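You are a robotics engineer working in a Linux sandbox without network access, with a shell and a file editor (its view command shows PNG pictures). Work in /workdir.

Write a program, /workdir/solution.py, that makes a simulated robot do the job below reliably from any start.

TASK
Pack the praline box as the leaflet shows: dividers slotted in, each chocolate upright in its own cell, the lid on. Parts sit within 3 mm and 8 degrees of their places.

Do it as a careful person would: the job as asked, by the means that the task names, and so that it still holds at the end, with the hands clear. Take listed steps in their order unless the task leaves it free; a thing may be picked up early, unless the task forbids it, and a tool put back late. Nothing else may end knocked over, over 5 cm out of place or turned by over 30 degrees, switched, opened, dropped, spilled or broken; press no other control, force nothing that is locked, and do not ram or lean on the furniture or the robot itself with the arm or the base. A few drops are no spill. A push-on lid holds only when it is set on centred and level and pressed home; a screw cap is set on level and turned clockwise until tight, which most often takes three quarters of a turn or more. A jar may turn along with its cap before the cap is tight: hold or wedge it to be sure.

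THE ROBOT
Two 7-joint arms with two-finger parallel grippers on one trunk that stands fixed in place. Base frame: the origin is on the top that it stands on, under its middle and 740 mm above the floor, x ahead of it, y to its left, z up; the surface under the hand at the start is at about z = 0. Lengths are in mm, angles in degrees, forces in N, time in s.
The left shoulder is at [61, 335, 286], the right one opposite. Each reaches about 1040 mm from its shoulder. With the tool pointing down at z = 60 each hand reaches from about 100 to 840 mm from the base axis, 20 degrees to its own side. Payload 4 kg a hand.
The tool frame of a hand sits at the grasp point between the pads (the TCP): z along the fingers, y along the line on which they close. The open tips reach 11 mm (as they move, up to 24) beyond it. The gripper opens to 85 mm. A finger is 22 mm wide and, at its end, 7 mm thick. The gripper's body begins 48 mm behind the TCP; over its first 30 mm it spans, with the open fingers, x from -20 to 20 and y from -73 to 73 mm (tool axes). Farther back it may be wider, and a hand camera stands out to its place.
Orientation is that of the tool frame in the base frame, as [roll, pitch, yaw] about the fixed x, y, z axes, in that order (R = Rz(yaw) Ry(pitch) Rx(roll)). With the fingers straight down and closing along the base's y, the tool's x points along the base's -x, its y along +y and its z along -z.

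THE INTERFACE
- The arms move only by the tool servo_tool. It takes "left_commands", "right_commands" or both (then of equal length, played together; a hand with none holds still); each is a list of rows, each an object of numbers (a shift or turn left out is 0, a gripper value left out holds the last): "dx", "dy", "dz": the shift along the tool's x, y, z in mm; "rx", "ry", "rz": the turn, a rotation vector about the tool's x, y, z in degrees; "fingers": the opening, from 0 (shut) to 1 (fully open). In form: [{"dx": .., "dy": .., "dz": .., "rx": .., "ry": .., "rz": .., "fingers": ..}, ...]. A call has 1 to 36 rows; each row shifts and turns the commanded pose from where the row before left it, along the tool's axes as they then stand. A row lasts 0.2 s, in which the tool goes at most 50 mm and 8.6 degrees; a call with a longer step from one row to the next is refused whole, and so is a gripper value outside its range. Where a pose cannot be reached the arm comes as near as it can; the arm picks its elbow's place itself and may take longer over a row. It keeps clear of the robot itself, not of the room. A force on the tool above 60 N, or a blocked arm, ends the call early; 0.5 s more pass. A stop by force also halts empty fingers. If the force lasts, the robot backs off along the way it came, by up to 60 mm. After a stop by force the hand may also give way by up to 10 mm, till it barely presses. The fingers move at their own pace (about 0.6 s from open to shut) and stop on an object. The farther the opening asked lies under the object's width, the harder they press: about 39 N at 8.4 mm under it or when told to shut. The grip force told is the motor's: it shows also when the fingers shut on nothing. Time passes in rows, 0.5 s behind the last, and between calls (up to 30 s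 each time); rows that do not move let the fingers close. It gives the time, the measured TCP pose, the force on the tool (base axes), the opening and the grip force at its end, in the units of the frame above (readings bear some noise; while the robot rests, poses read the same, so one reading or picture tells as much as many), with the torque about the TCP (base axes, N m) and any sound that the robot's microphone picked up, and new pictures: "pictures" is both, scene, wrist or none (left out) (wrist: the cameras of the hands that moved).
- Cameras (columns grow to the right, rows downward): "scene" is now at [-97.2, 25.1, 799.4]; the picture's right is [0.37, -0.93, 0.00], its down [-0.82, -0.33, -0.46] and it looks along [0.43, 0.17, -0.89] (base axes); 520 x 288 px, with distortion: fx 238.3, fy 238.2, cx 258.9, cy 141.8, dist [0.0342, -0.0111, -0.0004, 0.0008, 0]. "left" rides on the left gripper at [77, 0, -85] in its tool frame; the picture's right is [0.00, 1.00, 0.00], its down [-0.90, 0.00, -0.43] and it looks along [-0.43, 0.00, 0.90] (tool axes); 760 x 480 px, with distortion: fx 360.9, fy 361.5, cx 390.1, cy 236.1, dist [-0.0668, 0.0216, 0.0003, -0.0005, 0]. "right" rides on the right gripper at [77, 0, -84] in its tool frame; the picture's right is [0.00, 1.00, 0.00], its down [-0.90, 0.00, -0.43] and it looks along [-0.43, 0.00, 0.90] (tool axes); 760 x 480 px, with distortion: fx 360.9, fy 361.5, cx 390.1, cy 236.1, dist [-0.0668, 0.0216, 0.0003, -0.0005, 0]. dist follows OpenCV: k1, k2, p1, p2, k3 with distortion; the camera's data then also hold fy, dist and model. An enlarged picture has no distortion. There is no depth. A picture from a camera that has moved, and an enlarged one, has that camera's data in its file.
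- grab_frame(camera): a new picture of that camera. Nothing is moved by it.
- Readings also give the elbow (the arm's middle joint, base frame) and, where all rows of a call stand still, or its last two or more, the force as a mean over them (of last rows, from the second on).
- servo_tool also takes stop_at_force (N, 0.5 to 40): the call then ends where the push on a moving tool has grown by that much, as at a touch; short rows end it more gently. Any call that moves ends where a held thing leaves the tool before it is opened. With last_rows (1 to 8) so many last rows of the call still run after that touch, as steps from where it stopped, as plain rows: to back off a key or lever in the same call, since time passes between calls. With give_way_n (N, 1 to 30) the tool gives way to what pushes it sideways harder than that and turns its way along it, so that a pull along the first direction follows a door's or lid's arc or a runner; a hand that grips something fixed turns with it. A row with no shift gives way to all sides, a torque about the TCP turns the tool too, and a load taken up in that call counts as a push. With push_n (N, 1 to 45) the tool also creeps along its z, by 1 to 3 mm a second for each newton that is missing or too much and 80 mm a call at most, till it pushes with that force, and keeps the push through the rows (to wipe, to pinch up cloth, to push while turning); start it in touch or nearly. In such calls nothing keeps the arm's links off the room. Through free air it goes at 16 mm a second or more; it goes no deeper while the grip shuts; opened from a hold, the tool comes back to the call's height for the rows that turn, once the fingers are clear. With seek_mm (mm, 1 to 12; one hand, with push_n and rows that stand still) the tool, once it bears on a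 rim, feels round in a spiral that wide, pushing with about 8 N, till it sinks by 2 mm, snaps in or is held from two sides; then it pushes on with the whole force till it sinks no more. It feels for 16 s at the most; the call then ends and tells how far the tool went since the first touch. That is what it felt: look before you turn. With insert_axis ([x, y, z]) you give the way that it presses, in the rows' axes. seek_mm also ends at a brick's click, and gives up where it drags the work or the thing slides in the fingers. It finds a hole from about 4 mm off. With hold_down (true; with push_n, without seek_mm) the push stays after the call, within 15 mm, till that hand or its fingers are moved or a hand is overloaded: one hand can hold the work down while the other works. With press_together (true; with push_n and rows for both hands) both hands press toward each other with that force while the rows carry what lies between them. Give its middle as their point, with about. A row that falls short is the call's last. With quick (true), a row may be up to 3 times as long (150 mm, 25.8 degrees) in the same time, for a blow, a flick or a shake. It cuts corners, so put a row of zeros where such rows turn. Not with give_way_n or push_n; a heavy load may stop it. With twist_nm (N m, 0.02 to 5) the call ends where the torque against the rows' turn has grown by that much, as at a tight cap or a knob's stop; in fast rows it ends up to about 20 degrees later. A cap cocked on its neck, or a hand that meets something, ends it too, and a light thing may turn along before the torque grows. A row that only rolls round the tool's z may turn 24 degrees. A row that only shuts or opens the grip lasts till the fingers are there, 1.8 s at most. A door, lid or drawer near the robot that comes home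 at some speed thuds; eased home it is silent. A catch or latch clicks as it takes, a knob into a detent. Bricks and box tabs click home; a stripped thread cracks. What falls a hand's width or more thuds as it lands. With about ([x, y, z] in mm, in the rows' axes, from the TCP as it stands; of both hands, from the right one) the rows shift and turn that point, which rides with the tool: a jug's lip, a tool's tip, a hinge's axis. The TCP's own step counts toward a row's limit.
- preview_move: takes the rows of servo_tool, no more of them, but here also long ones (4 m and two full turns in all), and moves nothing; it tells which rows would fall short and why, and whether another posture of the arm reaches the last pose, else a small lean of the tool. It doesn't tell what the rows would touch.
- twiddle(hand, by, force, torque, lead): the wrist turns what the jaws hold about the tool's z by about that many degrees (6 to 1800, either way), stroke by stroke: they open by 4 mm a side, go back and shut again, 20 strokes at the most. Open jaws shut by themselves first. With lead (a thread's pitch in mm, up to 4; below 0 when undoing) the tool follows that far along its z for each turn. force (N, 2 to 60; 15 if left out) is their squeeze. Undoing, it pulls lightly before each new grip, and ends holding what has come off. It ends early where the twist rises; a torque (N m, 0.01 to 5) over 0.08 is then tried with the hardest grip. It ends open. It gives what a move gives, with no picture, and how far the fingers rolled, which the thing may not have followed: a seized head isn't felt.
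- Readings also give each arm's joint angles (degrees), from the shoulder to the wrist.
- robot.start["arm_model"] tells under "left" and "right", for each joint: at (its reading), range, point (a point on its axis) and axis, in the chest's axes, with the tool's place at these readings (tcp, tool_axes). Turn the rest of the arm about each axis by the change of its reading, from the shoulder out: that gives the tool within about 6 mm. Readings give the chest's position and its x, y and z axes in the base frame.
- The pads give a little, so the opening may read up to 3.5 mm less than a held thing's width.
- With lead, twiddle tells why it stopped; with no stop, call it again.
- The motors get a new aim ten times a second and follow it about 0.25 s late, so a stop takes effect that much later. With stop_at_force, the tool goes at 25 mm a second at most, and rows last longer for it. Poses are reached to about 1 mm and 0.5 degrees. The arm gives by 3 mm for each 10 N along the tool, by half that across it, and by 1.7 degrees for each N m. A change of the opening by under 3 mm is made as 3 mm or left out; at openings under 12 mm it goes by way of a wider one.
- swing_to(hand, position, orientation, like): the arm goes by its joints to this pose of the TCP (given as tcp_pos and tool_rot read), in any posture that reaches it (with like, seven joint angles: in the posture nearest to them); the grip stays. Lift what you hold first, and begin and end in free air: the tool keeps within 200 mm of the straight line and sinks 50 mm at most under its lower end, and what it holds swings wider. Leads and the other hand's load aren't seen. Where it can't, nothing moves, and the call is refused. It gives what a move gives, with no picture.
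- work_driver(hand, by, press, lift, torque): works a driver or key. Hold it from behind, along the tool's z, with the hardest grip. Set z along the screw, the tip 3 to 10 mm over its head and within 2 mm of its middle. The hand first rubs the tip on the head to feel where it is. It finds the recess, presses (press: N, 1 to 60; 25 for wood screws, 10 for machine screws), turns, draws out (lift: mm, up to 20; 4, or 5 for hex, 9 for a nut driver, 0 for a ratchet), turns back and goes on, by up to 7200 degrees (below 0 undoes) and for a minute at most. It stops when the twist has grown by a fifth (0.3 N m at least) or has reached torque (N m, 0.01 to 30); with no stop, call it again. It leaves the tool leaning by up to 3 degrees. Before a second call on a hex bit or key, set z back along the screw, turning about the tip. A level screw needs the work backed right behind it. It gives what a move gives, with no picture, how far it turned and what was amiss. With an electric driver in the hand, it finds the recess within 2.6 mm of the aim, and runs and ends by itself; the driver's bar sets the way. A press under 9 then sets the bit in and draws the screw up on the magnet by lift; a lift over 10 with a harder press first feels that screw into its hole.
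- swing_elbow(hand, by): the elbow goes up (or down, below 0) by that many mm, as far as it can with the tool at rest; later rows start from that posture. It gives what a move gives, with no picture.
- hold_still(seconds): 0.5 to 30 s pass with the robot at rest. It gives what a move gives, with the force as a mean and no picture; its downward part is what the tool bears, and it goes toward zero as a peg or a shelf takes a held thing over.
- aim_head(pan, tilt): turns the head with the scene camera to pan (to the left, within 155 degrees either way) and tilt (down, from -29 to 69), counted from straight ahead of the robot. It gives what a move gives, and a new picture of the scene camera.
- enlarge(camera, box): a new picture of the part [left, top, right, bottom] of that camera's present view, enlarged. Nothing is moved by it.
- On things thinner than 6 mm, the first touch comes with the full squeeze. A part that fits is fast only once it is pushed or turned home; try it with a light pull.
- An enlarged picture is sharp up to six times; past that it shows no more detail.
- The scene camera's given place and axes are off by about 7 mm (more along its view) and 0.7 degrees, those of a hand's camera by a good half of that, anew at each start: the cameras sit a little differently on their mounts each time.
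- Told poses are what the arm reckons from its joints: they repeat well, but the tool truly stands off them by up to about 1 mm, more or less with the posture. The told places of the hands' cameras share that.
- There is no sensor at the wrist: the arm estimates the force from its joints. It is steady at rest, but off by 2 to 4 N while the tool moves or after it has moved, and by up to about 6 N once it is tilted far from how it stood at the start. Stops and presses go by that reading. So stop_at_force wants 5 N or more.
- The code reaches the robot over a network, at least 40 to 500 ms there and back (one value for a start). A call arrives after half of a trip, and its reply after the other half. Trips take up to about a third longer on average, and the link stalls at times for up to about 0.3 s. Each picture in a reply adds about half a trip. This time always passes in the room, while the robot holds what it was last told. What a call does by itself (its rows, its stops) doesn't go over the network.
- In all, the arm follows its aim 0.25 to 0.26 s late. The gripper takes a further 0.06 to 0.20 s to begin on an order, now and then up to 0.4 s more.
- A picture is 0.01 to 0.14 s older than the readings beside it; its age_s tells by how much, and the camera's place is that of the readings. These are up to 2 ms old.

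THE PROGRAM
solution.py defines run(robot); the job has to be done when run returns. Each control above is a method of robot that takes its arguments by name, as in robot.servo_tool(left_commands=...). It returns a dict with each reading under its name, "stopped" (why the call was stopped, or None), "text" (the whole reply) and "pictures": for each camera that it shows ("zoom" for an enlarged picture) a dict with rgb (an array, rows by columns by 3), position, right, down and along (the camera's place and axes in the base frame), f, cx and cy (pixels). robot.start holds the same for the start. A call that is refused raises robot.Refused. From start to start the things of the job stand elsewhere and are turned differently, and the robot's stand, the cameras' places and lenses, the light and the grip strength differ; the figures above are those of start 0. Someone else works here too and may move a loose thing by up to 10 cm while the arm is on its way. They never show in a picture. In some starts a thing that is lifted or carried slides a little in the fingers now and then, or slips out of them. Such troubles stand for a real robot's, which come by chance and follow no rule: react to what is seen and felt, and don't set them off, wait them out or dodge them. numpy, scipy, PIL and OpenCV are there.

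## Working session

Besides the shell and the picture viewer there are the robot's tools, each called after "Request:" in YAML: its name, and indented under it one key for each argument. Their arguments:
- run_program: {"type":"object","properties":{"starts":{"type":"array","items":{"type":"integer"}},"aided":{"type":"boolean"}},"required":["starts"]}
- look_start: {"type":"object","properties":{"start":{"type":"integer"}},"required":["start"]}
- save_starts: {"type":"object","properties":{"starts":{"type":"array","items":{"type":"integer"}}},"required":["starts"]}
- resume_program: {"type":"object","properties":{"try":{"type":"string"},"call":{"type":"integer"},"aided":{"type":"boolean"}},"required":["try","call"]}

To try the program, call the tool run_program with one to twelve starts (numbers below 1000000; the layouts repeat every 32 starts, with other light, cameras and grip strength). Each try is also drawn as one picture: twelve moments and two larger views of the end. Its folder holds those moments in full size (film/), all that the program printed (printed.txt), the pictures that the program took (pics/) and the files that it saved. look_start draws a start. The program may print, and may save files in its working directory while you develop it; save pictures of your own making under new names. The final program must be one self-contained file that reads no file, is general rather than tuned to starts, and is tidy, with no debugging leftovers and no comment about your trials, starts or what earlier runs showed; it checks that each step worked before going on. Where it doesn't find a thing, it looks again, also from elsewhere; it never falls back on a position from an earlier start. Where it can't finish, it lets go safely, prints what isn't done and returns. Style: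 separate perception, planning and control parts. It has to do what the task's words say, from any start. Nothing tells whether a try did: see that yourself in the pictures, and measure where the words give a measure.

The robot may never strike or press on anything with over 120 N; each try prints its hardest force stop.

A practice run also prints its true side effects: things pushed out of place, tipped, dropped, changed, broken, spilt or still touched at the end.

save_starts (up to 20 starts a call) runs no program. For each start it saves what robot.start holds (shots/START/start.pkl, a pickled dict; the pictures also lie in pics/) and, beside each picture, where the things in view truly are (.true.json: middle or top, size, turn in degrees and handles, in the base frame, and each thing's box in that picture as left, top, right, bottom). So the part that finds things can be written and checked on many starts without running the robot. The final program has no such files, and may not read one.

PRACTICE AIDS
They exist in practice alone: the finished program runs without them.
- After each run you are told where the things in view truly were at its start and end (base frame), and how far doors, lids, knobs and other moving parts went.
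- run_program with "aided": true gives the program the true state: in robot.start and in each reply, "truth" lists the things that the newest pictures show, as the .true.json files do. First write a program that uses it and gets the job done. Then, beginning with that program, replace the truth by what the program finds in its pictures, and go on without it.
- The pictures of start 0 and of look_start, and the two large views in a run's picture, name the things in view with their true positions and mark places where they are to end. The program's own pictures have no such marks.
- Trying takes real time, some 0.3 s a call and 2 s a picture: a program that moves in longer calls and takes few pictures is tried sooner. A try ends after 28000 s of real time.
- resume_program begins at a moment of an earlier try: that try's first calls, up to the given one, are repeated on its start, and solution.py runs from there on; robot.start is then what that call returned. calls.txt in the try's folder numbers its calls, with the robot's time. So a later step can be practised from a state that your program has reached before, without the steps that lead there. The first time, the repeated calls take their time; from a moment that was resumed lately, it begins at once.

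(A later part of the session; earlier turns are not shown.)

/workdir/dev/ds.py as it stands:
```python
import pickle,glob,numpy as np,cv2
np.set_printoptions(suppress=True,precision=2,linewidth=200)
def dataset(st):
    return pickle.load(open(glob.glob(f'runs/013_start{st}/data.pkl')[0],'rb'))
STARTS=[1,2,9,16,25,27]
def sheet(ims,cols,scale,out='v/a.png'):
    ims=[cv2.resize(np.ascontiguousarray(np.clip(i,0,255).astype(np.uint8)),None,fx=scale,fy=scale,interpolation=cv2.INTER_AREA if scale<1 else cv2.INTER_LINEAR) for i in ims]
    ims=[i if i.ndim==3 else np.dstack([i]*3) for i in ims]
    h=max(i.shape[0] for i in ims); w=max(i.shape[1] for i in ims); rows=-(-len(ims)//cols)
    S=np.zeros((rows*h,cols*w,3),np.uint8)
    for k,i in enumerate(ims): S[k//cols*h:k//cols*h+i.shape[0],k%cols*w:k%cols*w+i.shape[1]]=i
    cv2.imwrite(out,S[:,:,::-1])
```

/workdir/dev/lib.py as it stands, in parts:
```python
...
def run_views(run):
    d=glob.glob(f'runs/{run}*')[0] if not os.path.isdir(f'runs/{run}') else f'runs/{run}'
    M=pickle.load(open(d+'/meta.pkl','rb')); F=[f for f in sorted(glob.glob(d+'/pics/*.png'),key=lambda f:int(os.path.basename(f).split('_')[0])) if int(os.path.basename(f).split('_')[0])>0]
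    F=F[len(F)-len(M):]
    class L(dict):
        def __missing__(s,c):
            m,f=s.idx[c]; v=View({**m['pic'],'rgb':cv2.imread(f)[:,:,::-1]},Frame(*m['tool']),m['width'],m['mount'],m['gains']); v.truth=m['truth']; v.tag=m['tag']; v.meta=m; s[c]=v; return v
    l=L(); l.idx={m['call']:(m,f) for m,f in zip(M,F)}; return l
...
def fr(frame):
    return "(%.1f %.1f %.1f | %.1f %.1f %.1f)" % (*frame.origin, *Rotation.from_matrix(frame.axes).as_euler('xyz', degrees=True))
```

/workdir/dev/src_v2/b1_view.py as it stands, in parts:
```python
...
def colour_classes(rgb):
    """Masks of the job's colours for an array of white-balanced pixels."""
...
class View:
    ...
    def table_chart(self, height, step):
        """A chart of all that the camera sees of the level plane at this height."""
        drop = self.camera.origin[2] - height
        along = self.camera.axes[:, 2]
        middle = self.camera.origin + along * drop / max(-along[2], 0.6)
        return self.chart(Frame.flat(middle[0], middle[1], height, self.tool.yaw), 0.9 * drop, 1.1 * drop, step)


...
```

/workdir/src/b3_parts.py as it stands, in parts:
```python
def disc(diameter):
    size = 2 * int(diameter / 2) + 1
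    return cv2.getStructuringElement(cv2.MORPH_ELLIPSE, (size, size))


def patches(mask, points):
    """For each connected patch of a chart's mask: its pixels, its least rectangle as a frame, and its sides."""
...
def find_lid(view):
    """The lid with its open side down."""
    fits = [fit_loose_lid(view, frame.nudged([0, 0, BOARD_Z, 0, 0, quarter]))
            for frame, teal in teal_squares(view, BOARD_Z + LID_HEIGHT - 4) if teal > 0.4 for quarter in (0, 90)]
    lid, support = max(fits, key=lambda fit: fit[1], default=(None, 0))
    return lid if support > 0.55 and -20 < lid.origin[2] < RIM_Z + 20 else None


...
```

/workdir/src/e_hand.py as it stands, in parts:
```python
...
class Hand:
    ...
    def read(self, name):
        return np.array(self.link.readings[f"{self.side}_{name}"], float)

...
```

```bash
cd /workdir; sed -n 1,290p src/f_pack.py
```

```text
class Packer:
    def __init__(self, robot):
        DBG.begin(robot.start)  # DBG
        self.link = Link(robot)
        self.hands = {side: Hand(self.link, side, robot.start) for side in ("right", "left")}
        self.working = None
        self.calibrated = set()
        self.box = None
        self.sightings = Sightings()
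        self.seated = []
        self.trail = []
        self.filled = set()
        self.lid_taken = False

    # Getting about

    def park(self, hand):
        hand.travel(parking_pose(hand.model), cruise=150)

    def use(self, side):
        """Give the table to one hand; the other keeps out of its way."""
        if self.working not in (None, side):
            self.park(self.hands[self.working])
        self.working = side
        return self.hands[side]

    def go(self, hand, pose, **options):
        if not hand.travel(pose, **options):
            raise Setback("the hand could not get there")

    def get_ready(self):
        for hand in self.hands.values():
            hand.move(hand.aim.raised(max(0.0, 380 - hand.aim.origin[2])), opening=FULL_OPENING)
        waiting = list(self.hands.values())
        for _ in range(2):
            waiting = [hand for hand in waiting if not hand.swing(parking_pose(hand.model))]
        for hand in waiting:
            self.park(hand)
        for hand in self.hands.values():
            hand.gauge_grip()
        DBG.say("squeeze", *[hand.full_squeeze for hand in self.hands.values()])  # DBG

    # Looking for things

    def set_box(self, box):
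        if self.box is not None:
            box = Frame.flat(*box.origin, self.box.yaw + wrap(box.yaw - self.box.yaw, 180))
        else:
            for hand in self.hands.values():
                hand.model.keep_out = leaflet_keep_out(box)
        self.box = box

    def take_stock(self, view):
        box = find_box(view, 3 if self.box is None else 4)
        if box is not None and (self.box is None or box.gap(self.box)[0] > 8):
            self.set_box(box)
        self.sightings.update(view, self.box)

    def search(self, enough):
        """Look over the table, from high up and then from closer, till enough is known."""
        sides = sorted(self.hands, key=lambda side: side != self.working)
        for low in (False, True):
            for side in sides:
                for pose in lookouts(self.hands[side].model, low):
                    hand = self.use(side)
                    if hand.travel(pose, cruise=150, opening=FULL_OPENING):
                        self.take_stock(hand.look())
                    if enough():
                        return True
            sides.reverse()
        return False

    def calibrate(self, side):
        hand = self.use(side)
        for _ in range(3):
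            views = []
            for pose in calibration_poses(hand.model, self.box):
                if hand.model.strain(pose) < 1 and hand.travel(pose, cruise=100, opening=FULL_OPENING):
                    views.append(hand.look())
            box = next(filter(None, map(find_box, reversed(views))), None)
            if box is None:
                self.find_box_anew()
                continue
            mount, box, support = calibrate_mount(views, box)
            self.set_box(box)
            DBG.say("calib", side, len(views), mount, fr(box), support)  # DBG
            if support > 0.6 and len(views) >= 4:
                hand.mount = mount
                self.calibrated.add(side)
                return
        raise Setback("the camera could not be set by the box")

    def find_box_anew(self):
        old = self.box
        if not self.search(lambda: self.box is not old):
            raise Setback("the box is not to be seen")

    def overview(self, hand, place):
        """Take stock of what lies round a place from high over it."""
        point = place.origin * [1, 1, 0]
        azimuth = bearing(point - hand.model.shoulder)
        pose = easiest_view(hand.model, point, 360, [azimuth + yaw for yaw in (0, 45, -45, 90, -90)])
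        if hand.travel(pose, cruise=150, opening=FULL_OPENING if hand.hold is None else None):
            self.take_stock(hand.look())

    def locate(self, kind):
        if not self.sightings.of(kind) and not self.search(lambda: self.sightings.of(kind)):
            raise Setback("it is not to be seen")
        return self.sightings.of(kind)

    def track_box(self, view, both_ways=True):
        """Take the box's place from this picture; true if it shows the box about where it was."""
        box, better, worse = fit_box(view, self.box)
        DBG.say("  box", fr(self.box.inverse() @ box), better, worse, DBG.true("praline box", box))  # DBG
        if (worse if both_ways else better) < 0.5:
            return False
        self.set_box(box)
        return True

    def over_box(self, hand, place, cruise=80.0, both_ways=True):
        """Go to a tool pose given in the box's frame, following the box if it has moved; gives the view from there."""
        for _ in range(4):
            expected = self.box
            self.go(hand, self.box @ place, cruise=cruise)
            view = hand.look()
            if not self.track_box(view, both_ways):
                self.overview(hand, self.box)
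            elif self.box.gap(expected)[0] < 5:
                return view
        raise Setback("the box is not where it was")

    def face_box(self, hand, pose):
        """Measure the box with the hand turned as in this pose of the box's frame."""
        middle = np.array([0, 0, RIM_Z])
        poses = [viewing_pose(middle, distance, pose.yaw, lean) for distance in (190, 230) for lean in (pose.lean, 0, 12)]
        return self.over_box(hand, min(poses, key=lambda view: max(hand.model.strain(self.box @ view), 0.5)))

    def side_costs(self):
        return {side: 0.0 if side == self.working else 0.12 for side in self.hands}

    @property
    def models(self):
        return {side: hand.model for side, hand in self.hands.items()}

    def obstacles(self, besides):
        """What stands in the fingers' way, but for the part at this frame."""
        loose = [(kind, frame) for kind, frame, _ in self.sightings.parts if frame.gap(besides)[0] > 16]
        return Obstacles(self.box, loose + [(kind, self.box @ seat) for kind, seat in self.seated])

    def plan(self, kind, parts, grips, goals):
        def hindrance(part, pose):
            return min(self.obstacles(part).cost(pose, JAWS[kind][0]), 3.0) if kind in PROFILES else 0.0

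        transfer = plan_transfer(self.models, self.side_costs(), parts, grips, goals, self.box, hindrance)
        if transfer is None:
            raise Setback("no arm reaches it")
        return transfer

    def ready(self, side):
        if side not in self.calibrated:
            self.calibrate(side)
        return self.use(side)

    def look_round(self, point, eyes):
        """Views of a point from these offsets, as far as the better placed hand gets there."""
        def easiest(hand, eye):
            return min(((cost + hand.model.strain(pose) + 0.001 * hand.aim.gap(pose)[1], pose)
                        for pose, cost in views_of(point, eye)), key=lambda option: option[0])

        hand = self.ready(min(self.hands, key=lambda side: 6 * self.side_costs()[side]
                              + sum(min(easiest(self.hands[side], eye)[0], 2.0) for eye in eyes)))
        views = []
        for eye in eyes:
            pose = easiest(hand, eye)[1]
            if hand.model.strain(pose) < 1 and hand.travel(pose, opening=FULL_OPENING):
                views.append(hand.look())
        return views

    def choose(self, options):
        """Of tool poses in the box's frame with their costs, the easiest, and the hand for it."""
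        cost, side, pose = min(((cost + 3 * side_cost + effort(self.hands[side].model, self.box @ pose), side, pose)
                                for side, side_cost in self.side_costs().items() for pose, cost in options),
                               key=lambda option: option[0])
        if not np.isfinite(cost):
            raise Setback("no arm reaches it")
        return self.ready(side), pose

    def approach(self, kind, grips, goals):
        """Bring a hand over a part of this kind and see it from there; gives the hand and the transfer."""
        for _ in range(6):
            transfer = self.plan(kind, turns(self.locate(kind), 30 if kind in PROFILES else 180), grips, goals)
            if transfer.side not in self.calibrated:
                self.calibrate(transfer.side)
                continue
            hand = self.use(transfer.side)
            DBG.say("plan", kind, transfer.side, transfer.cost, transfer.grip.tips, transfer.part.yaw, transfer.grip.lean, transfer.goal.yaw)  # DBG
            if kind != "lid" or np.linalg.norm(self.box.into(transfer.part.origin)) > 190:
                self.face_box(hand, transfer.goal @ transfer.grip)
            self.go(hand, (transfer.part @ transfer.grip).raised(55), opening=FULL_OPENING)
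            part = refit(hand.look(), transfer.part, kind)
            self.sightings.forget(transfer.part)
            if part is not None:
                DBG.say("  part", fr(part), DBG.true(kind, part))  # DBG
                transfer.part = part
                return hand, transfer
            DBG.say("  NOT THERE", fr(transfer.part), DBG.true(kind, transfer.part))  # DBG
            self.overview(hand, transfer.part)
        raise Setback("it is never where it was seen")

    def reach_down(self, hand, pose, opening, slack):
        """Bring the open fingers down to this pose, or to just over what they touch within the slack."""
        way = way_out(pose)
        if not hand.follow([pose.shifted(45 * way), pose.shifted(25 * way)], step=10, opening=opening):
            raise Setback("the hand could not get down to it")
        if hand.feel(pose, 8.0, step=4.0):
            DBG.say("  touch", fr(pose.inverse() @ hand.pose), hand.read("ft_force"))  # DBG
            if hand.pose.gap(pose)[0] > slack:
                hand.model.missed.append(pose)
                raise Setback("the fingers met something")
            hand.move(hand.pose.shifted(0.7 * way))

    def close_on(self, hand, kind, transfer):
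        wide, least = JAWS[kind]
        self.reach_down(hand, transfer.part @ transfer.grip, wide, 4.0)
        tight = hand.opening_for(PRALINE_WIDTH, PRALINE_SQUEEZE) if kind in PROFILES else 0
        hand.grip(transfer.part, tight, least, load_spheres(kind))
        DBG.say("  grip", hand.width, hand.read("grasp_force"), fr(transfer.part.inverse() @ hand.pose), hand.read("ft_force"))  # DBG
        return hand, transfer.goal

    def take(self, kind, grips, goals):
        """Close a hand on a part of this kind, in a way that suits one of the goals; gives the hand and that goal."""
        hand, transfer = self.approach(kind, grips, goals)
        return self.close_on(hand, kind, transfer)

    def put_back(self, hand):
        """Set the held part down where it was taken, or else on what lies under it."""
        if hand.travel(hand.source.raised(20), cruise=100):
            hand.feel(hand.source.raised(-2))
        else:
            hand.feel(hand.aim.raised(-hand.aim.tips[2]))

    # The dividers

    def see_held_strip(self, hand, view, kind, with_ends):
        strip = fit_held_strip(view, hand.part, kind)
        if strip is not None and with_ends:
            strip = fit_held_ends(view, strip, kind)
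        if strip is not None:
            DBG.say("  held", fr(hand.part.inverse() @ strip), 0, hand.width, DBG.true(kind, strip))  # DBG
            hand.hold = view.tool.inverse() @ strip

    def take_stray(self, kind, strip, slots):
        """Pick up a strip that has got out of place, by its faces if it stands on edge."""
        obstacles = self.obstacles(strip)
        transfer = plan_transfer(self.models, self.side_costs(), turns([strip]), strip_grips(kind), slots, self.box,
                                 lambda part, pose: obstacles.cost(pose, JAWS[kind][0]))
        if transfer is None:
            return self.hand_over(kind, strip, slots, obstacles)
        DBG.say("plan stray", transfer.side, transfer.cost, transfer.grip.tips, transfer.grip.lean)  # DBG
        hand, pose = self.ready(transfer.side), transfer.part @ transfer.grip
        self.go(hand, pose.shifted(55 * way_out(pose)), cruise=110)
        return self.close_on(hand, kind, transfer)

    def hand_over(self, kind, strip, slots, obstacles):
        """Lift a flat strip by its edges with one hand, and take it from there by its faces with the other."""
        plan = plan_handover(self.models, strip, kind, slots, self.box, obstacles)
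        if plan is None:
            raise Setback("it lies where the fingers cannot take it")
        give, take = plan.give, plan.take
        DBG.say("plan handover", give.side, give.cost, give.grip.tips, take.cost, take.grip.tips, take.grip.lean, fr(plan.meeting))  # DBG
        taker, giver = self.ready(take.side), self.ready(give.side)
        pose = (give.part @ give.grip).nudged([0, 0, 4, 0, 0, 0])
        self.go(giver, pose.shifted(55 * way_out(pose)), cruise=110)
        self.reach_down(giver, pose, EDGE_JAWS[0], 7.0)
        giver.grip(give.part, giver.opening_for(STRIP_HEIGHT, EDGE_SQUEEZE), EDGE_JAWS[1], load_spheres(kind))
        DBG.say("  edge grip", giver.width, giver.read("grasp_force"), fr(give.part.inverse() @ Frame(giver.pose.tips)), giver.read("ft_force"))  # DBG
        giver.rise(giver.aim.tips[2] + 25, step=6)
        self.trail[-1:-1] = [plan.meeting.origin, (plan.meeting.origin + give.part.origin) / 2]
        self.go(giver, giver.carrying(plan.meeting), cruise=130)
        pose = giver.part @ take.grip
        self.go(taker, pose.nudged([0, 0, -60, 0, 0, 0]), cruise=200, opening=FULL_OPENING)
        strip = fit_held_strip(taker.look(), giver.part, kind) or giver.part
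        DBG.say("  meeting", fr(giver.part.inverse() @ strip), DBG.true(kind, strip), fr(strip.nudged([0, 0, 9, 0, 0, 0])))  # DBG
        pose = strip @ take.grip
        taker.move(pose.nudged([0, 0, -25, 0, 0, 0]), step=8, opening=JAWS[kind][0])
        if taker.feel(pose, 8.0, step=4.0):
            raise Setback("the fingers met something")
        taker.grip(strip, 0, JAWS[kind][1], load_spheres(kind))
        DBG.say("  taken", taker.width, taker.read("ft_force"), giver.read("ft_force"))  # DBG
        taker.source = taker.carrying(self.box @ take.goal.raised(RIM_Z - FLOOR_Z))
```

```bash
cd /workdir; sed -n 291,530p src/f_pack.py; cat dev/x20.py; cat dev/dbg.py
```

```text
        giver.release(EDGE_JAWS[0])
        giver.back_off(60)
        return self.use(take.side), take.goal

    def take_strip(self, kind, slots):
        """Take a strip that has gone astray along the trail, or else one from the board."""
        while self.trail:
            place = self.trail[-1] * [1, 1, 0] + 25 * UP
            known = [self.box @ seat for name, seat in self.seated if name == kind]
            known += ribbons(self.locate("lid")[0]) if kind == "long" else []
            strips = find_strips_anyhow(self.look_round(place, eyes_all_round()), place, kind, known)
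            strays = [strip for strip in strips if not in_groove(strip)]
            DBG.say("strays", place, *map(fr, strips), *[DBG.true(kind, strip) for strip in strays])  # DBG
            if strays:
                self.sightings.forget(strays[0], 20)
                return self.take_stray(kind, strays[0], slots)
            self.trail.pop()
        return self.take(kind, strip_grips(kind), slots)

    def is_seated(self, kind, seat):
        middle = (self.box @ seat).out(STRIP_HEIGHT * UP)
        views = self.look_round(middle, [(self.box @ seat).axes @ [0, side * 105, 185] for side in (1, -1)])
        for view in views:
            self.track_box(view)
        DBG.say("END", kind, DBG.true(kind, self.box @ seat), DBG.true("praline box", self.box))  # DBG
        return strip_lift(views, self.box @ seat, kind) < 2.8

    def place_strip(self, kind, sign):
        """Put a strip into its slots; after a setback the trail tells where it may have got to."""
        seat = slot_frame(kind, sign)
        if not (self.trail and self.is_seated(kind, seat)):
            hand, slot = self.take_strip(kind, turns([seat]))
            self.trail = [hand.source.tips, self.box.origin]
            try:
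                self.insert_strip(hand, kind, slot)
            except Slipped:
                self.trail.append(hand.aim.tips)
                raise
            if not self.is_seated(kind, seat):
                raise Setback("it does not sit in its slots")
        self.seated.append((kind, seat))
        self.trail = []

    def insert_strip(self, hand, kind, slot):
        hand.move(hand.aim.raised(14), step=7)
        if abs(hand.part.axes[2, 2]) < 0.99:
            hand.rise(130)
        inward = -np.sign(slot.axes[:, 1] @ slot.origin)

        def tool(*place):
            return hand.carrying(self.box @ slot @ strip_over(kind, *place))

        def report(tag):  # DBG
            e = (self.box @ slot).inverse() @ hand.part  # DBG
            a = np.radians(e.yaw) * 72  # DBG
            DBG.say(f"  {tag} along {e.origin[0]:.2f} lat {e.origin[1] + a:.2f} {e.origin[1] - a:.2f} z {e.origin[2] + FLOOR_Z:.1f} pitch {e.lean:.2f}", hand.read("ft_force"))  # DBG

        view = self.over_box(hand, hand.carrying(slot @ strip_over(kind, -12, 10 * inward, 64)), 85, False)
        self.see_held_strip(hand, view, kind, True)
        hand.move(tool(-3, 0, 54, 4), step=8)
        hand.follow([tool(-3, 0, 45, 4), tool(0.9, 0, 45, 4), tool(0.7, 0, 44.8, 2), tool(0.5, 0, 44.5, 0)], step=3)
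        view = hand.look()
        self.track_box(view, False)
        self.see_held_strip(hand, view, kind, False)
        report("in")  # DBG
        for near, far in ((0, 0), (1, 1), (-1, -1), (1, -1), (-1, 1), (2, 2), (-2, -2)):
            def shifted(height):
                change = [0, (near + far) / 2, 0, 0, 0, np.degrees((near - far) / STRIP_LENGTH[kind])]
                return hand.carrying(self.box @ slot.nudged(change).raised(height - FLOOR_Z))

            hand.move(shifted(min(hand.part.origin[2] + 3, 43)), step=3)
            hand.feel(shifted(FLOOR_Z - 1.5), 6.0)
            report("down")  # DBG
            if hand.part.origin[2] < FLOOR_Z + 2:
                break
        hand.release(14)
        hand.rise(75)

    # The pralines

    def see_cell(self, cell):
        """How far the cell's praline stands off the cell's middle, in the box's frame."""
        kind, middle = CELLS[cell], cell_frame(cell)
        for eye in ([0, 0, 200], [0, 0, 165]):
            hand, pose = self.choose(views_of(middle.origin, np.array(eye, float)))
            view = self.over_box(hand, pose)
            praline, support = fit_praline(view, self.box @ middle, kind, 9.0)
            offset = self.box.into(praline.origin) - middle.origin
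            DBG.say("CELL", kind, cell, offset[:2], support, praline_kind(view, praline), hand.side, pose.yaw, pose.lean, DBG.cell(kind, cell))  # DBG
            if praline_kind(view, praline) == kind or support > 0.7:
                return offset
        if is_bare(view, self.box @ middle):
            self.filled.discard(cell)
        raise Setback("it does not stand in its cell")

    def fill_cell(self, cell):
        if cell not in self.filled:
            self.place_praline(cell)
        return self.see_cell(cell)

    def place_praline(self, cell):
        hand, goal = self.take(CELLS[cell], praline_grips(), cell_goals(cell))
        self.over_box(hand, hand.carrying(goal.raised(42)), 72, False)
        DBG.say("  over", hand.width, hand.read("grasp_force"), fr(hand.part), DBG.true(CELLS[cell], hand.part))  # DBG
        pose = hand.carrying(self.box @ goal)
        hit = hand.feel(pose.raised(LINER_Z + 0.9 + corner_drop(pose.lean) - pose.tips[2]), 6.0, step=3.0)
        DBG.say("  down", hit, fr((self.box @ goal).inverse() @ hand.part), hand.width, hand.read("ft_force"))  # DBG
        hand.release(hand.width + 4.5)
        self.filled.add(cell)
        hand.rise(62, step=8)

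    def pinch(self, cell, yaw, shift):
        """Slide a praline along one diagonal of its cell by closing the fingers lightly on its cap."""
        hand, pose = self.choose([(pose.shifted(shift), cost) for pose, cost in pinches(cell, yaw)])
        self.face_box(hand, pose)
        hand.fingers(30)
        self.over_box(hand, pose.raised(28), 70, False)
        hand.move((self.box @ pose).raised(10), step=9)
        hit = hand.feel(self.box @ pose, 6.0)
        hand.fingers(14)
        DBG.say("  pinch", hand.side, hit, shift[:2], fr(self.box.inverse() @ hand.pose), hand.width, hand.read("grasp_force"), hand.read("ft_force"))  # DBG
        hand.fingers(28)
        hand.rise(62, step=8)

    def centre_praline(self, cell):
        """Pinch a praline toward the middle of its cell, aiming off by what the last pinch left."""
        offset, shifts = self.fill_cell(cell), {}
        for limit in (1.5, 1.7, 1.9, 2.1, 2.3):
            if np.linalg.norm(offset) < limit:
                return
            for yaw in DIAGONALS:
                way = about_z(yaw)[:, 1]
                if abs(offset @ way) > 0.9:
                    shifts[yaw] = np.clip(shifts[yaw] - 0.8 * offset @ way, -2, 2) if yaw in shifts else 0.0
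                    self.pinch(cell, yaw, shifts[yaw] * way)
            offset = self.see_cell(cell)
        if np.linalg.norm(offset) > 2.7:
            raise Setback("it stays off the middle of its cell")

    # The lid

    def see_held_lid(self, hand):
        """Measure the lid in the fingers; gives the view of what lies beside it."""
        view = hand.look()
        lid, support = fit_held_lid(view, hand.part)
        DBG.say("  held", fr(hand.part.inverse() @ lid), support, fr(lid), DBG.true("lid", lid))  # DBG
        if support < 0.3:
            raise Setback("it is not in the fingers as it was taken")
        hand.hold = view.tool.inverse() @ lid
        view.hide(lid_corners(lid))
        return view

    def lid_is_on(self):
        seat = self.box @ Frame([0, 0, LID_SEAT_Z])
        for view in self.look_round(seat.out(LID_HEIGHT * UP), [190 * UP]):
            lid, support = fit_loose_lid(view, seat)
            error = seat.inverse() @ lid
            DBG.say("END lid", fr(error), support, DBG.true("lid", self.box), DBG.true("praline box", self.box))  # DBG
            if support > 0.55 and np.linalg.norm(error.origin) < 4.5 and lid.gap(seat)[1] < 2.5:
                return True
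        return False

    def put_on_lid(self):
        if self.lid_taken and self.lid_is_on():
            return
        hand, seat = self.take("lid", lid_grips(), turns([Frame([0, 0, LID_SEAT_Z])]))
        self.lid_taken = True

        def tool(aside, back, height):
            return hand.carrying(self.box @ seat.nudged([aside, -back, height - LID_SEAT_Z, 0, 0, 0]))

        for aside in (35, -35):
            self.go(hand, tool(aside, 15, RIM_Z + 16), cruise=100 if aside > 0 else 0)
            self.track_box(self.see_held_lid(hand), False)
        hand.move(tool(0, 0, RIM_Z + 10), step=15)
        self.see_held_lid(hand)
        hit = hand.feel(tool(0, 0, LID_SEAT_Z - 2), 8.0)
        DBG.say("  down", hit, fr(self.box.inverse() @ hand.part), hand.read("ft_force"))  # DBG
        self.see_held_lid(hand)
        if hand.part.origin[2] > RIM_Z - 6:
            raise Setback("it rests on the rim")
        hand.release(36)
        hand.rise(120)
        if not self.lid_is_on():
            raise Setback("it does not sit on the box")

    # The job

    def let_go(self):
        """Set down what the hands hold, and draw them back."""
        for hand in sorted(self.hands.values(), key=lambda hand: hand.side == self.working):
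            with suppress(Setback):
                if hand.side != self.working and hand.aim.gap(parking_pose(hand.model))[0] > 20:
                    hand.back_off(60)
                    self.park(hand)
                if hand.hold is not None:
                    self.put_back(hand)
            if hand.side == self.working:
                hand.release(max(hand.width + 5, 14))
                hand.rise(100)

    def attempt(self, name, step, *arguments):
        """Do a step, with fresh tries after setbacks; true if it worked."""
        for _ in range(6):
            try:
                step(*arguments)
                return True
            except Setback as setback:
                print(f"{name}: {setback}")
                DBG.say("SETBACK", name, setback)  # DBG
            with suppress(Setback):
                self.let_go()
                hand = self.hands[self.working]
                self.overview(hand, hand.aim)
                DBG.dump()  # DBG
        return False

    def pack(self):
        """Do the job as far as it goes; gives what is not done."""
        self.get_ready()
        if not self.search(lambda: self.box is not None):
            return ["the dividers", "the pralines", "the lid"]
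        for kind in STRIP_LENGTH:
            if not all(self.attempt(f"{kind} divider", self.place_strip, kind, sign) for sign in (1, -1)):
                return [f"{4 - len(self.seated)} of the dividers", "the pralines", "the lid"]
        placed = [cell for cell, kind in CELLS.items() if self.attempt(f"{kind} praline", self.fill_cell, cell)]
        centred = [cell for cell in placed if self.attempt(f"{CELLS[cell]} praline", self.centre_praline, cell)]
        if len(centred) < len(CELLS):
            return [f"a {kind} praline" for cell, kind in CELLS.items() if cell not in centred] + ["the lid"]
        return [] if self.attempt("lid", self.put_on_lid) else ["the lid"]


def run(robot):
    packer = Packer(robot)
    undone = packer.pack()
    if packer.working is not None:
        packer.park(packer.hands[packer.working])
    print("Not done: " + ", ".join(undone) + "." if undone else "The box is packed.")
class Dropper(Packer):
    def insert_strip(self, hand, kind, slot):
        key = (kind, len(self.seated))
        if key not in self.dropped and self.rng.random() < 0.7:
            self.dropped.add(key)
            hand.move(hand.aim.raised(14), step=7)
            how = self.rng.choice(["route", "route", "route", "over", "in"])
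            route = hand.model.route(hand.aim, hand.carrying(self.box @ slot @ strip_over(kind, -12, 10, 64)), 85)
            hand.follow(route[:self.rng.integers(1, len(route))] if how == "route" else route)
            if how == "in":
                hand.move(hand.carrying(self.box @ slot @ strip_over(kind, self.rng.choice([0, 3]), self.rng.choice([2, -3, 4]), 52)), step=8)
            elif self.rng.random() < 0.7:
                hand.move(hand.aim.nudged([0, 0, 0, self.rng.choice([-20, 20]), 0, 0]))
            DBG.say("FALL", kind, how, fr(hand.part))
            hand.release(30)
            raise Slipped("test drop")
        self.dropped.add(key)
        super().insert_strip(hand, kind, slot)

    def fill_cell(self, cell):
        pass

    def centre_praline(self, cell):
        pass

    def see_held_lid(self, hand):
        if "lid" not in self.dropped:
            self.dropped.add("lid")
            if self.rng.random() < 0.6:
                route = hand.model.route(hand.aim, hand.source.raised(60), 100)
                hand.follow(route[:self.rng.integers(1, len(route))])
            DBG.say("FALL lid", fr(hand.part))
            hand.release(40)
            raise Slipped("test drop")
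        return super().see_held_lid(hand)


def run(robot):
    p = Dropper(robot)
    p.dropped = set()
    p.rng = np.random.default_rng(int(abs(robot.start["left_tcp_pos"][0] * 1000 + robot.start["right_tcp_pos"][1] * 77)))
    print("undone", p.pack())
    p.park(p.hands[p.working])
import pickle, sys
np.set_printoptions(suppress=True, precision=2, linewidth=220)


class DBG:
    calls = 0
    time = 0
    truth = None
    meta = []
    log = open("log.txt", "w")

    @classmethod
    def begin(cls, start):
        if "arm_model" in start:
            pickle.dump({k: v for k, v in start.items() if k != "pictures"}, open("start.pkl", "wb"))

    @classmethod
    def called(cls, name, reply):
        cls.calls += 1
        cls.time = reply.get("time", cls.time)
        if name == "grab_frame":
            cls.truth = reply.get("truth")

    @classmethod
    def say(cls, *what):
        what = [np.round(np.array(w, float), 2) if isinstance(w, (float, tuple)) else w for w in what]
        print(f"[{cls.calls} {cls.time:.0f}]", *what, file=cls.log, flush=True)

    @classmethod
    def looked(cls, hand, picture):
        cls.meta.append(dict(call=cls.calls, side=hand.side, tag=sys._getframe(2).f_code.co_name,
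                             pic={k: v for k, v in picture.items() if k != "rgb"}, tool=(hand.pose.origin, hand.pose.axes),
                             width=hand.width, mount=hand.mount.copy(), gains=hand.gains, truth=cls.truth))
        pickle.dump(cls.meta, open("meta.pkl", "wb"))

    @classmethod
    def true(cls, name, near):
        c = [t for t in cls.truth or [] if name in t["name"]]
        if not c:
            return ""
        t = min(c, key=lambda t: np.linalg.norm(t["centre"] - near.origin))
        return "TRUE %d %d %d y%d t%d" % (*t['centre'], t['yaw'], t['tilt'])

    @classmethod
    def cell(cls, kind, cell):
        b = [t for t in cls.truth or [] if t["name"] == "praline box"]
        c = [t for t in cls.truth or [] if kind in t["name"]]
        if not b or not c: return ""
        box = Frame.flat(*b[0]["centre"], wrap(b[0]["yaw"] + 90, 180))
        e = [(box.into(t["centre"]) - [*(PITCH * cell), 0], t["tilt"]) for t in c]
        return "TRUE %s t%d" % min(e, key=lambda p: np.linalg.norm(p[0]))

    @classmethod
    def dump(cls):
        odd = False
        for t in cls.truth or []:
            if t["tilt"] > 6 and "leaflet" not in t["name"] or t["centre"][2] < 14 and "board" not in t["name"] and "tray" not in t["name"] and "jig" not in t["name"]:
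                cls.say("   ODD", t["name"], t["centre"], t["yaw"], t["tilt"]); odd = odd or t["tilt"] > 20
        return odd


def fr(frame):
    return "(%.1f %.1f %.1f | %.1f %.1f %.1f)" % (*frame.origin, *Rotation.from_matrix(frame.axes).as_euler('xyz', degrees=True))
```

```bash
cd /workdir; ls runs | tail -12; for s in 151 157; do echo == $s; grep -E 'FALL|SETBACK|SLIP|ODD|strays|plan|touch|grip|meeting|taken|SHORT|END lid|bar' runs/029_start$s/log.txt | cut -c1-230 | head -70; done
```

```text
028_start150
028_start151
028_start152
028_start153
029_start138
029_start151
029_start152
029_start154
029_start155
029_start156
029_start157
029_start158
== 151
[49 89] plan long right 0.13 [ 0.    0.   11.65] 95.96 15.0 90.0
[56 100]   grip 2.2 29.3 (-5.3 -0.3 34.3 | 179.9 -14.9 0.1) [-1.  -0.4  3. ]
[86 155] plan long right 0.21 [ 0.    0.   10.71] 95.85 10.0 90.0
[95 170]   grip 2.2 29.3 (-4.7 -0.8 32.7 | 179.9 -9.9 0.1) [-0.5 -0.1  2.2]
[98 174] FALL long route (257.0 317.4 75.9 | -19.6 -0.6 90.7)
[99 176] SETBACK long divider test drop
[102 179] SHORT right [83.11 17.35] stopped in row 6 (left hand): the arm was blocked (arm near the other arm); the commanded pose is now the measured one [ 70.   44.8 -21.4  66.1  25.7  61.   -4.9] [73.84 35.69  0.   66.9   0.   
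[107 187]    ODD long divider strip [249.0, 318.0, 21.0] -88.0 90
[143 248]    bar 21001 4899 (249.6 318.3 21.1 | 80.8 0.4 92.1) 32868 0.85 -1
[143 248]    bar 12605 3430 (249.6 318.3 21.1 | 80.8 0.4 92.1) 32868 0.85 -1
[143 248]    bar 9175 2118 (412.8 401.1 38.6 | 110.2 0.6 95.2) 19897 0.57 0
[143 248]    bar 6827 1554 (369.8 406.9 72.5 | 117.3 61.3 -5.9) 1087 0.04 0
[143 248]    bar 5005 603 (249.6 318.3 21.1 | 99.2 -0.4 -87.9) 32868 0.85 1
[143 248] strays [253.34 316.5   25.  ] (258.6 318.6 21.1 | -90.0 0.4 92.1) TRUE 249 318 21 y-88 t90
[143 248] plan handover right 0.42 [-42.   0.   9.] 0.05 [0.  0.  8.8] 0.0 (400.0 -110.0 170.0 | -45.0 0.0 0.0)
[152 280]   touch (-1.3 2.6 -2.9 | -0.1 -0.1 -0.1) [-1.4  1.3  3.1]
[155 283]   edge grip 18.1 19.2 (-43.9 0.3 4.0 | -90.0 87.9 179.6) [-1.2  0.1  0.6]
[162 300]   meeting (-0.0 -0.5 -0.0 | -0.0 0.0 -0.3) TRUE 402 -107 173 y180 t45 (401.7 -104.0 176.9 | -44.8 -0.2 -0.2)
[165 305]   taken 2.2 [-0.5  2.8  1.9] [-0.3  0.7  3.4]
[190 365] plan short right 0.25 [ 0.    0.   11.65] 95.43 15.0 0.0
[198 380]   grip 2.2 29.7 (-5.7 -0.6 35.3 | -179.9 -15.1 -0.1) [-0.2  0.9  1.4]
[201 384] FALL short route (261.8 389.6 75.0 | 19.4 -1.0 100.6)
[202 385] SETBACK short divider test drop
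[208 392] SHORT right [143.24  33.27] None [ 62.7  80.9 -35.2   1.9   9.9  94.9  31.4] [73.25 48.96  0.   41.6   0.   75.44  0.  ]
[210 394] SHORT right [77.74  0.63] None [ 62.2  78.3 -35.2   4.3   9.7  94.6  30.6] [ 63.13  73.48   0.     0.   -25.8  103.28  28.07]
[213 398]    ODD short divider strip [273.0, 393.0, 21.0] -81.0 90
[240 442]    bar 12079 4595 (274.1 393.0 21.0 | -95.6 -0.1 -80.6) 41036 0.94 1
[240 442]    bar 4577 1333 (309.1 397.6 21.9 | -0.0 0.1 -84.4) 12063 0.99 0
[240 442]    bar 3202 2877 (274.1 393.0 21.0 | 84.4 -0.1 -80.6) 41035 0.94 -1
[240 442]    bar 325 185 (274.1 393.0 21.0 | 84.4 -0.1 -80.6) 41066 0.94 -1
[240 442] strays [267.09 391.19  25.  ] (265.3 391.5 21.0 | -90.0 -0.1 -80.6) (309.1 397.6 12.9 | 0.0 0.1 -84.4) TRUE 273 393 21 y-81 t90
[240 442] SETBACK short divider it lies where the fingers cannot take it
[244 453]    ODD short divider strip [273.0, 393.0, 21.0] -81.0 90
[266 497]    bar 12048 4715 (274.1 393.1 21.1 | 84.3 0.1 -80.6) 40802 0.93 -1
[266 497]    bar 4708 1330 (308.9 397.5 22.0 | -0.0 0.2 -84.3) 12520 0.98 0
[266 497]    bar 3309 2870 (274.1 393.1 21.1 | 84.3 0.1 -80.6) 40800 0.93 -1
[266 497]    bar 439 334 (274.1 393.1 21.1 | 84.3 0.1 -80.6) 40802 0.93 -1
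[266 497] strays [267.09 391.19  25.  ] (265.3 391.6 21.1 | -90.0 0.1 -80.6) (308.9 397.5 13.0 | 0.0 0.2 -84.3) TRUE 273 393 21 y-81 t90
[266 497] plan handover right 1.77 [52.  0.  9.] 0.11 [0.   0.   9.76] -5.0 (330.0 0.0 170.0 | -45.0 0.0 0.0)
[272 526] SHORT right [197.16   1.39] None [  62.2   68.   -45.3    1.2   44.7  110.9 -142.4] [  71.63   69.57    0.     25.55   -0.04   84.81 -152.18]
[273 526] SETBACK short divider the hand could not get there
[278 536]    ODD short divider strip [273.0, 393.0, 21.0] -81.0 90
[303 581]    bar 12056 4473 (274.1 392.9 21.2 | -93.9 -0.2 -80.6) 40931 0.94 1
[303 581]    bar 4452 1350 (309.0 397.4 22.0 | 0.0 -0.0 -84.4) 12038 0.98 0
[303 581]    bar 3084 2930 (274.2 392.9 21.1 | 84.8 -0.1 -80.6) 40841 0.94 -1
[303 581] strays [267.09 391.19  25.  ] (265.2 391.4 21.2 | -90.0 -0.2 -80.6) (309.0 397.4 13.0 | 0.0 -0.0 -84.4) TRUE 273 393 21 y-81 t90
[303 581] SETBACK short divider it lies where the fingers cannot take it
[308 592]    ODD short divider strip [273.0, 393.0, 21.0] -81.0 90
[333 642]    bar 12045 4594 (274.1 393.1 21.0 | 85.1 0.0 -80.6) 40794 0.94 -1
[333 642]    bar 4860 1353 (309.0 397.4 21.9 | 0.0 0.1 -84.4) 12383 0.99 0
[333 642]    bar 3481 2892 (273.8 393.0 21.2 | -82.4 -0.1 -80.5) 40795 0.94 1
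[333 642]    bar 589 475 (274.1 393.1 21.0 | 85.1 0.0 -80.6) 40792 0.94 -1
[333 642] strays [267.09 391.19  25.  ] (264.9 391.6 21.2 | -90.0 -0.1 -80.5) (309.0 397.5 12.9 | 0.0 0.1 -84.4) TRUE 273 393 21 y-81 t90
[333 642] plan handover right 1.83 [52.  0.  9.] 0.05 [0.  0.  8.8] 0.0 (400.0 -110.0 170.0 | -45.0 0.0 0.0)
[339 670] SHORT right [202.    11.29] None [ 61.7  68.  -50.2   1.2  49.7 111.   25.4] [71.69 69.79  0.   25.01  0.04 85.28 27.79]
[340 670] SETBACK short divider the hand could not get there
[345 677]    ODD short divider strip [273.0, 393.0, 21.0] -81.0 90
[367 716]    bar 12076 4769 (274.1 392.8 21.2 | 84.2 -0.1 -80.6) 41211 0.93 -1
[367 716]    bar 4902 1357 (309.0 397.4 22.1 | 0.0 -0.0 95.6) 12497 0.98 0
[367 716]    bar 3513 2883 (274.1 392.8 21.2 | 84.2 -0.1 -80.6) 41211 0.93 -1
[367 716]    bar 630 508 (274.1 392.8 21.2 | 84.2 -0.1 -80.6) 41211 0.93 -1
[367 716] strays [267.09 391.19  25.  ] (265.2 391.4 21.2 | -90.0 -0.1 -80.6) (309.0 397.4 13.1 | 0.0 -0.0 95.6) TRUE 273 393 21 y-81 t90
[367 716] SETBACK short divider it lies where the fingers cannot take it
[372 728]    ODD short divider strip [273.0, 393.0, 21.0] -81.0 90
== 157
[39 70] plan long left 0.25 [ 0.    0.   11.65] 90.97 -15.0 -90.0
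[48 90]   grip 2.3 18.4 (5.8 1.2 33.2 | 180.0 15.0 -0.0) [ 0.1 -0.3 -0.1]
[63 114] plan long left 0.29 [ 0.    0.   12.56] 90.81 -20.0 -90.0
[70 127]   grip 2.3 18.7 (7.6 0.6 34.2 | 180.0 20.2 -0.1) [-1.8  0.7 -0.7]
[73 135] FALL long in (306.5 181.3 51.2 | 0.1 0.1 -89.7)
[74 136] SETBACK long divider test drop
[78 141]    ODD long divider strip [308.0, 180.0, 45.0] 90.0 11
[98 171]    bar 2114 1887 (308.2 180.0 44.1 | 0.0 10.8 90.0) 17645 0.65 0
[98 171] strays [307.2  181.92  25.  ] (308.2 178.3 35.3 | -0.0 10.8 90.0) TRUE 308 180 45 y90 t11
[98 171] plan stray left 0.11 [ 0.    0.   10.71] 10.0
[102 185]   grip 2.3 18.2 (-4.7 -0.4 33.9 | 180.0 -10.2 0.2) [-1.7  0.   1. ]
[119 206] plan short left 0.17 [ 0.    0.   10.71] 91.12 -10.0 0.0
[126 219]   grip 2.3 18.5 (2.9 0.5 33.1 | -179.7 10.0 0.1) [ 0.5  0.5 -1.4]
[129 225] FALL short over (314.5 207.3 66.4 | -19.9 0.6 3.3)
[130 226] SETBACK short divider test drop
[134 230]    ODD short divider strip [317.0, 208.0, 46.0] 179.0 12
[156 266]    bar 1654 1380 (317.7 208.4 46.6 | -0.6 11.6 -0.6) 18836 0.86 0
[156 266] strays [312.5  211.46  25.  ] (315.9 208.4 37.8 | 0.0 11.6 -0.6) TRUE 317 208 46 y179 t12
[156 266] plan stray left 0.11 [0.   0.   9.76] -5.0
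[160 277]   grip 2.3 18.2 (1.4 -0.1 33.3 | 179.9 5.2 -0.0) [-0.4  0.5 -2.2]
[175 297] plan short left 0.23 [ 0.    0.   11.65] 91.01 -15.0 0.0
[182 309]   grip 2.3 18.5 (5.7 -0.1 33.9 | -179.8 15.0 -0.0) [-0.7 -0.5  0.6]
[185 315] FALL short over (314.7 157.9 65.4 | -19.3 0.8 4.9)
[186 316] SETBACK short divider test drop
[190 321]    ODD short divider strip [318.0, 158.0, 46.0] -177.0 12
[211 351]    bar 2481 1415 (318.8 157.7 47.1 | 0.2 11.6 2.9) 18259 0.91 0
[211 351]    bar 744 399 (327.3 208.3 31.4 | 0.0 -0.2 -0.2) 15075 0.56 0
[211 351]    bar 208 187 (327.3 208.3 31.4 | -0.0 -0.2 -0.2) 15069 0.57 0
[211 351] strays [314.18 162.32  25.  ] (317.0 157.6 38.3 | 0.0 11.6 2.9) TRUE 318 158 46 y-177 t12
[211 351] plan stray left 0.07 [0.  0.  8.8] 0.0
[215 364]   grip 2.3 18.5 (-0.5 0.3 31.8 | -179.8 -0.2 0.2) [ 0.3 -0.8  0.7]
[232 385] plan lid left 0.02 [ 0.    0.   22.46] 0.71 5.0 0.0
[240 398]   grip 16.0 24.0 (0.0 -1.8 44.7 | 180.0 -5.2 90.1) [0.3 1.6 1.9]
[242 403] FALL lid (358.0 352.1 79.0 | -0.3 -0.2 0.3)
[243 405] SETBACK lid test drop
[250 415] END lid (0.1 -0.5 -13.0 | 0.0 0.0 -0.0) 0.43 TRUE 358 352 41 y-90 t2 TRUE 326 184 34 y-90 t0
[329 546] SETBACK lid it is not to be seen
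[335 556] END lid (0.2 -0.2 -12.6 | 0.0 0.0 -0.0) 0.45 TRUE 358 352 41 y-90 t2 TRUE 326 184 34 y-90 t0
[419 696] SETBACK lid it is not to be seen
[425 705] END lid (0.3 -0.2 -12.5 | 0.0 0.0 -0.0) 0.46 TRUE 358 352 41 y-90 t2 TRUE 326 184 34 y-90 t0
[503 833] SETBACK lid it is not to be seen
[510 844] END lid (0.2 -0.2 -12.6 | 0.0 0.0 -0.0) 0.46 TRUE 358 352 41 y-90 t2 TRUE 326 184 34 y-90 t0
[590 977] SETBACK lid it is not to be seen
[597 988] END lid (0.2 -0.1 -12.6 | 0.0 0.0 -0.1) 0.46 TRUE 358 352 41 y-90 t2 TRUE 326 184 34 y-90 t0
[678 1125] SETBACK lid it is not to be seen
```

```bash
cd /workdir; cat dev/t38.py; cat dev/lib.py; cat dev/t31.py
```

```text
exec(open('dev/lib.py').read())
import sys
ims=[]
for a in sys.argv[1:]:
    r,c=a.split(':'); V=run_views(r.replace('.','_start')); v=V[int(c)]
    b=true_frame(v,'praline box'); box=Frame.flat(*b.origin[:2],0,wrap(b.yaw+90,180)); im=None
    if v.tag=='see_held_lid':
        l=true_frame(v,'ribboned lid',dz=-18); lid=Frame.flat(*l.origin,l.yaw+90); lid,s=fit_held_lid(v,lid); print('lid',s,fr(lid))
        im=draw(v,lid,[match_lid(v,lid,2.5)]); v.hide(lid_corners(lid))
    box,g,w=fit_box(v,box); print(a,g,w)
    im=draw(v,box,match_rim(v,box,2.5),im); im[v.free==0]=im[v.free==0]*0.8; ims.append(im)
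sheet(ims,2,1)
exec(open('dev/ds.py').read())
import os
class DBG:
    say=staticmethod(lambda *a: print(*[np.round(x,2) if isinstance(x,float) else x for x in a]))
for f in sorted(os.listdir('src')):
    if f[0] in 'abc': exec(open(f'src/{f}').read())
CAL=pickle.load(open('dev/cal.pkl','rb'))
def views(st,tags=None):
    D,T=dataset(st)
    for d in D:
        if tags is None or d['tag'] in tags:
            v=View(d['pic'],Frame(*d['tool']),d['width'],*CAL[st,d['side']]); v.truth=d['truth']; v.tag=d['tag']; v.st=st; yield v
exec(open('src/d_plan.py').read())
def run_views(run):
    d=glob.glob(f'runs/{run}*')[0] if not os.path.isdir(f'runs/{run}') else f'runs/{run}'
    M=pickle.load(open(d+'/meta.pkl','rb')); F=[f for f in sorted(glob.glob(d+'/pics/*.png'),key=lambda f:int(os.path.basename(f).split('_')[0])) if int(os.path.basename(f).split('_')[0])>0]
    F=F[len(F)-len(M):]
    class L(dict):
        def __missing__(s,c):
            m,f=s.idx[c]; v=View({**m['pic'],'rgb':cv2.imread(f)[:,:,::-1]},Frame(*m['tool']),m['width'],m['mount'],m['gains']); v.truth=m['truth']; v.tag=m['tag']; v.meta=m; s[c]=v; return v
    l=L(); l.idx={m['call']:(m,f) for m,f in zip(M,F)}; return l
def true_frame(v,name,near=None,dz=0):
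    c=[t for t in v.truth if name in t['name']]; near=v.tool.tips if near is None else near
    t=min(c,key=lambda t:np.linalg.norm(t['centre']-near)); return Frame.flat(*t['centre'],t['yaw']).raised(dz)
def draw(v,frame,matches,im=None):
    im=v.rgb.clip(0,255).astype(np.uint8).copy() if im is None else im
    for m in matches:
        for q,p,ok in zip(v.project(frame.out(m.points)),m.pixels,m.found):
            if np.abs(q).max()>2000: continue
            cv2.circle(im,tuple(int(round(a)) for a in q),0,(0,80,255),-1)
            if ok: cv2.circle(im,tuple(int(round(a)) for a in p),0,(255,0,0),-1)
    return im
def fr(frame):
    return "(%.1f %.1f %.1f | %.1f %.1f %.1f)" % (*frame.origin, *Rotation.from_matrix(frame.axes).as_euler('xyz', degrees=True))
exec(open('dev/lib.py').read())
import sys
V=run_views(sys.argv[1])
ims=[V[int(c)].rgb for c in sys.argv[2].split(',')]
sheet(ims,int(sys.argv[3]) if len(sys.argv)>3 else 2,float(sys.argv[4]) if len(sys.argv)>4 else 1)
```

```bash
cd /workdir; cat > dev/t41.py <<'E'
exec(open('dev/lib.py').read())
import sys
V=run_views(sys.argv[1]); ims=[]
for c in V.idx:
    if not int(sys.argv[2])<=c<=int(sys.argv[3]): continue
    v=V[c]
    t=[t for t in v.truth if 'lid' in t['name']]
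    if not t: continue
    points, colours, seen = v.table_chart(35, 1.5)
    teal = colour_classes(colours)["teal"] & seen
    P=[(fr(f),round(l),round(w)) for _,f,l,w in patches(cv2.morphologyEx(teal.astype(np.uint8), cv2.MORPH_CLOSE, disc(15)), points)]
    print(c,v.tag,t[0]['centre'],P,find_lid(v)); ims.append(v.rgb)
sheet(ims[:6],3,0.7)
E
python3 dev/t41.py 029_start157 243 329
```

```text
248 overview [358.0, 352.0, 41.0] [('(343.0 265.5 0.0 | 0.0 0.0 89.8)', 342, 187), ('(515.1 80.2 0.0 | 0.0 0.0 -86.1)', 59, 20), ('(507.8 200.6 0.0 | 0.0 0.0 -84.9)', 75, 16), ('(500.1 334.0 0.0 | 0.0 0.0 -86.1)', 51, 9)] None
250 look_round [358.0, 352.0, 41.0] [('(326.4 259.3 0.0 | 0.0 0.0 90.0)', 318, 155)] None
252 search [358.0, 352.0, 41.0] [('(343.1 270.0 0.0 | 0.0 0.0 -90.0)', 333, 186), ('(516.4 336.0 0.0 | 0.0 0.0 86.6)', 59, 33), ('(525.3 195.9 0.0 | 0.0 0.0 88.4)', 82, 43), ('(526.9 59.3 0.0 | 0.0 0.0 -90.0)', 82, 40)] None
254 search [358.0, 352.0, 41.0] [('(316.8 270.7 0.0 | 0.0 0.0 88.8)', 335, 126)] None
256 search [358.0, 352.0, 41.0] [('(317.8 294.7 0.0 | 0.0 0.0 -90.0)', 286, 126)] None
259 search [358.0, 352.0, 41.0] [('(343.5 279.1 0.0 | 0.0 0.0 89.2)', 319, 184), ('(516.9 323.4 0.0 | 0.0 0.0 86.6)', 70, 35), ('(526.2 205.6 0.0 | 0.0 0.0 -90.0)', 68, 43)] None
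263 search [358.0, 352.0, 41.0] [('(325.7 167.3 0.0 | 0.0 0.0 89.8)', 158, 147), ('(527.1 184.2 0.0 | 0.0 0.0 86.5)', 75, 45), ('(530.1 63.8 0.0 | 0.0 0.0 89.8)', 102, 49)] None
265 search [358.0, 352.0, 41.0] [('(319.2 166.8 0.0 | 0.0 0.0 -89.6)', 159, 129)] None
267 search [358.0, 352.0, 41.0] [('(258.8 -820.1 0.0 | 0.0 0.0 -0.4)', 117, 9), ('(358.6 -818.8 0.0 | 0.0 0.0 1.7)', 47, 9)] None
271 search [358.0, 352.0, 41.0] [('(259.5 -818.4 0.0 | 0.0 0.0 0.2)', 86, 8), ('(422.2 -819.4 0.0 | 0.0 0.0 -0.6)', 120, 9)] None
274 search [358.0, 352.0, 41.0] [('(263.0 136.9 0.0 | 0.0 0.0 -89.9)', 97, 27)] None
277 search [358.0, 352.0, 41.0] [('(327.7 145.6 0.0 | 0.0 0.0 0.1)', 147, 114)] None
280 search [358.0, 352.0, 41.0] [('(254.2 194.1 0.0 | 0.0 0.0 89.8)', 17, 6), ('(360.6 121.0 0.0 | 0.0 0.0 35.7)', 158, 89), ('(515.6 169.2 0.0 | 0.0 0.0 36.2)', 48, 25), ('(522.2 58.2 0.0 | 0.0 0.0 89.8)', 88, 33)] None
283 search [358.0, 352.0, 41.0] [] None
285 search [358.0, 352.0, 41.0] [] None
287 search [358.0, 352.0, 41.0] [] None
290 search [358.0, 352.0, 41.0] [] None
293 search [358.0, 352.0, 41.0] [] None
295 search [358.0, 352.0, 41.0] [('(234.1 -824.2 0.0 | 0.0 0.0 2.2)', 78, 8)] None
299 search [358.0, 352.0, 41.0] [('(363.4 -824.1 0.0 | 0.0 0.0 0.0)', 48, 4)] None
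301 search [358.0, 352.0, 41.0] [('(377.2 -823.9 0.0 | 0.0 0.0 0.0)', 39, 6), ('(444.7 -823.9 0.0 | 0.0 0.0 0.0)', 78, 6)] None
306 search [358.0, 352.0, 41.0] [('(264.7 223.4 0.0 | 0.0 0.0 88.5)', 234, 30)] None
309 search [358.0, 352.0, 41.0] [('(330.5 247.8 0.0 | 0.0 0.0 88.8)', 286, 158)] None
311 search [358.0, 352.0, 41.0] [('(339.5 248.1 0.0 | 0.0 0.0 89.5)', 285, 190), ('(516.5 337.7 0.0 | 0.0 0.0 85.5)', 74, 32), ('(521.1 62.0 0.0 | 0.0 0.0 -89.7)', 72, 30), ('(521.2 204.6 0.0 | 0.0 0.0 88.5)', 82, 34)] None
313 search [358.0, 352.0, 41.0] [('(347.5 264.6 0.0 | 0.0 0.0 89.9)', 344, 187), ('(516.3 201.5 0.0 | 0.0 0.0 -89.4)', 73, 47), ('(518.2 330.9 0.0 | 0.0 0.0 80.3)', 54, 49)] None
315 search [358.0, 352.0, 41.0] [('(339.5 267.0 0.0 | 0.0 0.0 89.4)', 342, 189), ('(516.7 332.2 0.0 | 0.0 0.0 85.3)', 57, 35), ('(520.3 192.9 0.0 | 0.0 0.0 -89.9)', 90, 35), ('(523.8 74.4 0.0 | 0.0 0.0 -86.3)', 71, 32)] None
318 search [358.0, 352.0, 41.0] [] None
321 search [358.0, 352.0, 41.0] [('(316.1 401.8 0.0 | 0.0 0.0 45.2)', 185, 92)] None
323 search [358.0, 352.0, 41.0] [('(354.6 333.0 0.0 | 0.0 0.0 81.2)', 228, 177), ('(516.8 322.2 0.0 | 0.0 0.0 84.8)', 74, 37)] None
325 search [358.0, 352.0, 41.0] [] None
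327 search [358.0, 352.0, 41.0] [('(344.1 431.3 0.0 | 0.0 0.0 0.7)', 123, 32)] None
329 search [358.0, 352.0, 41.0] [('(357.3 424.8 0.0 | 0.0 0.0 -0.1)', 155, 44)] None
```

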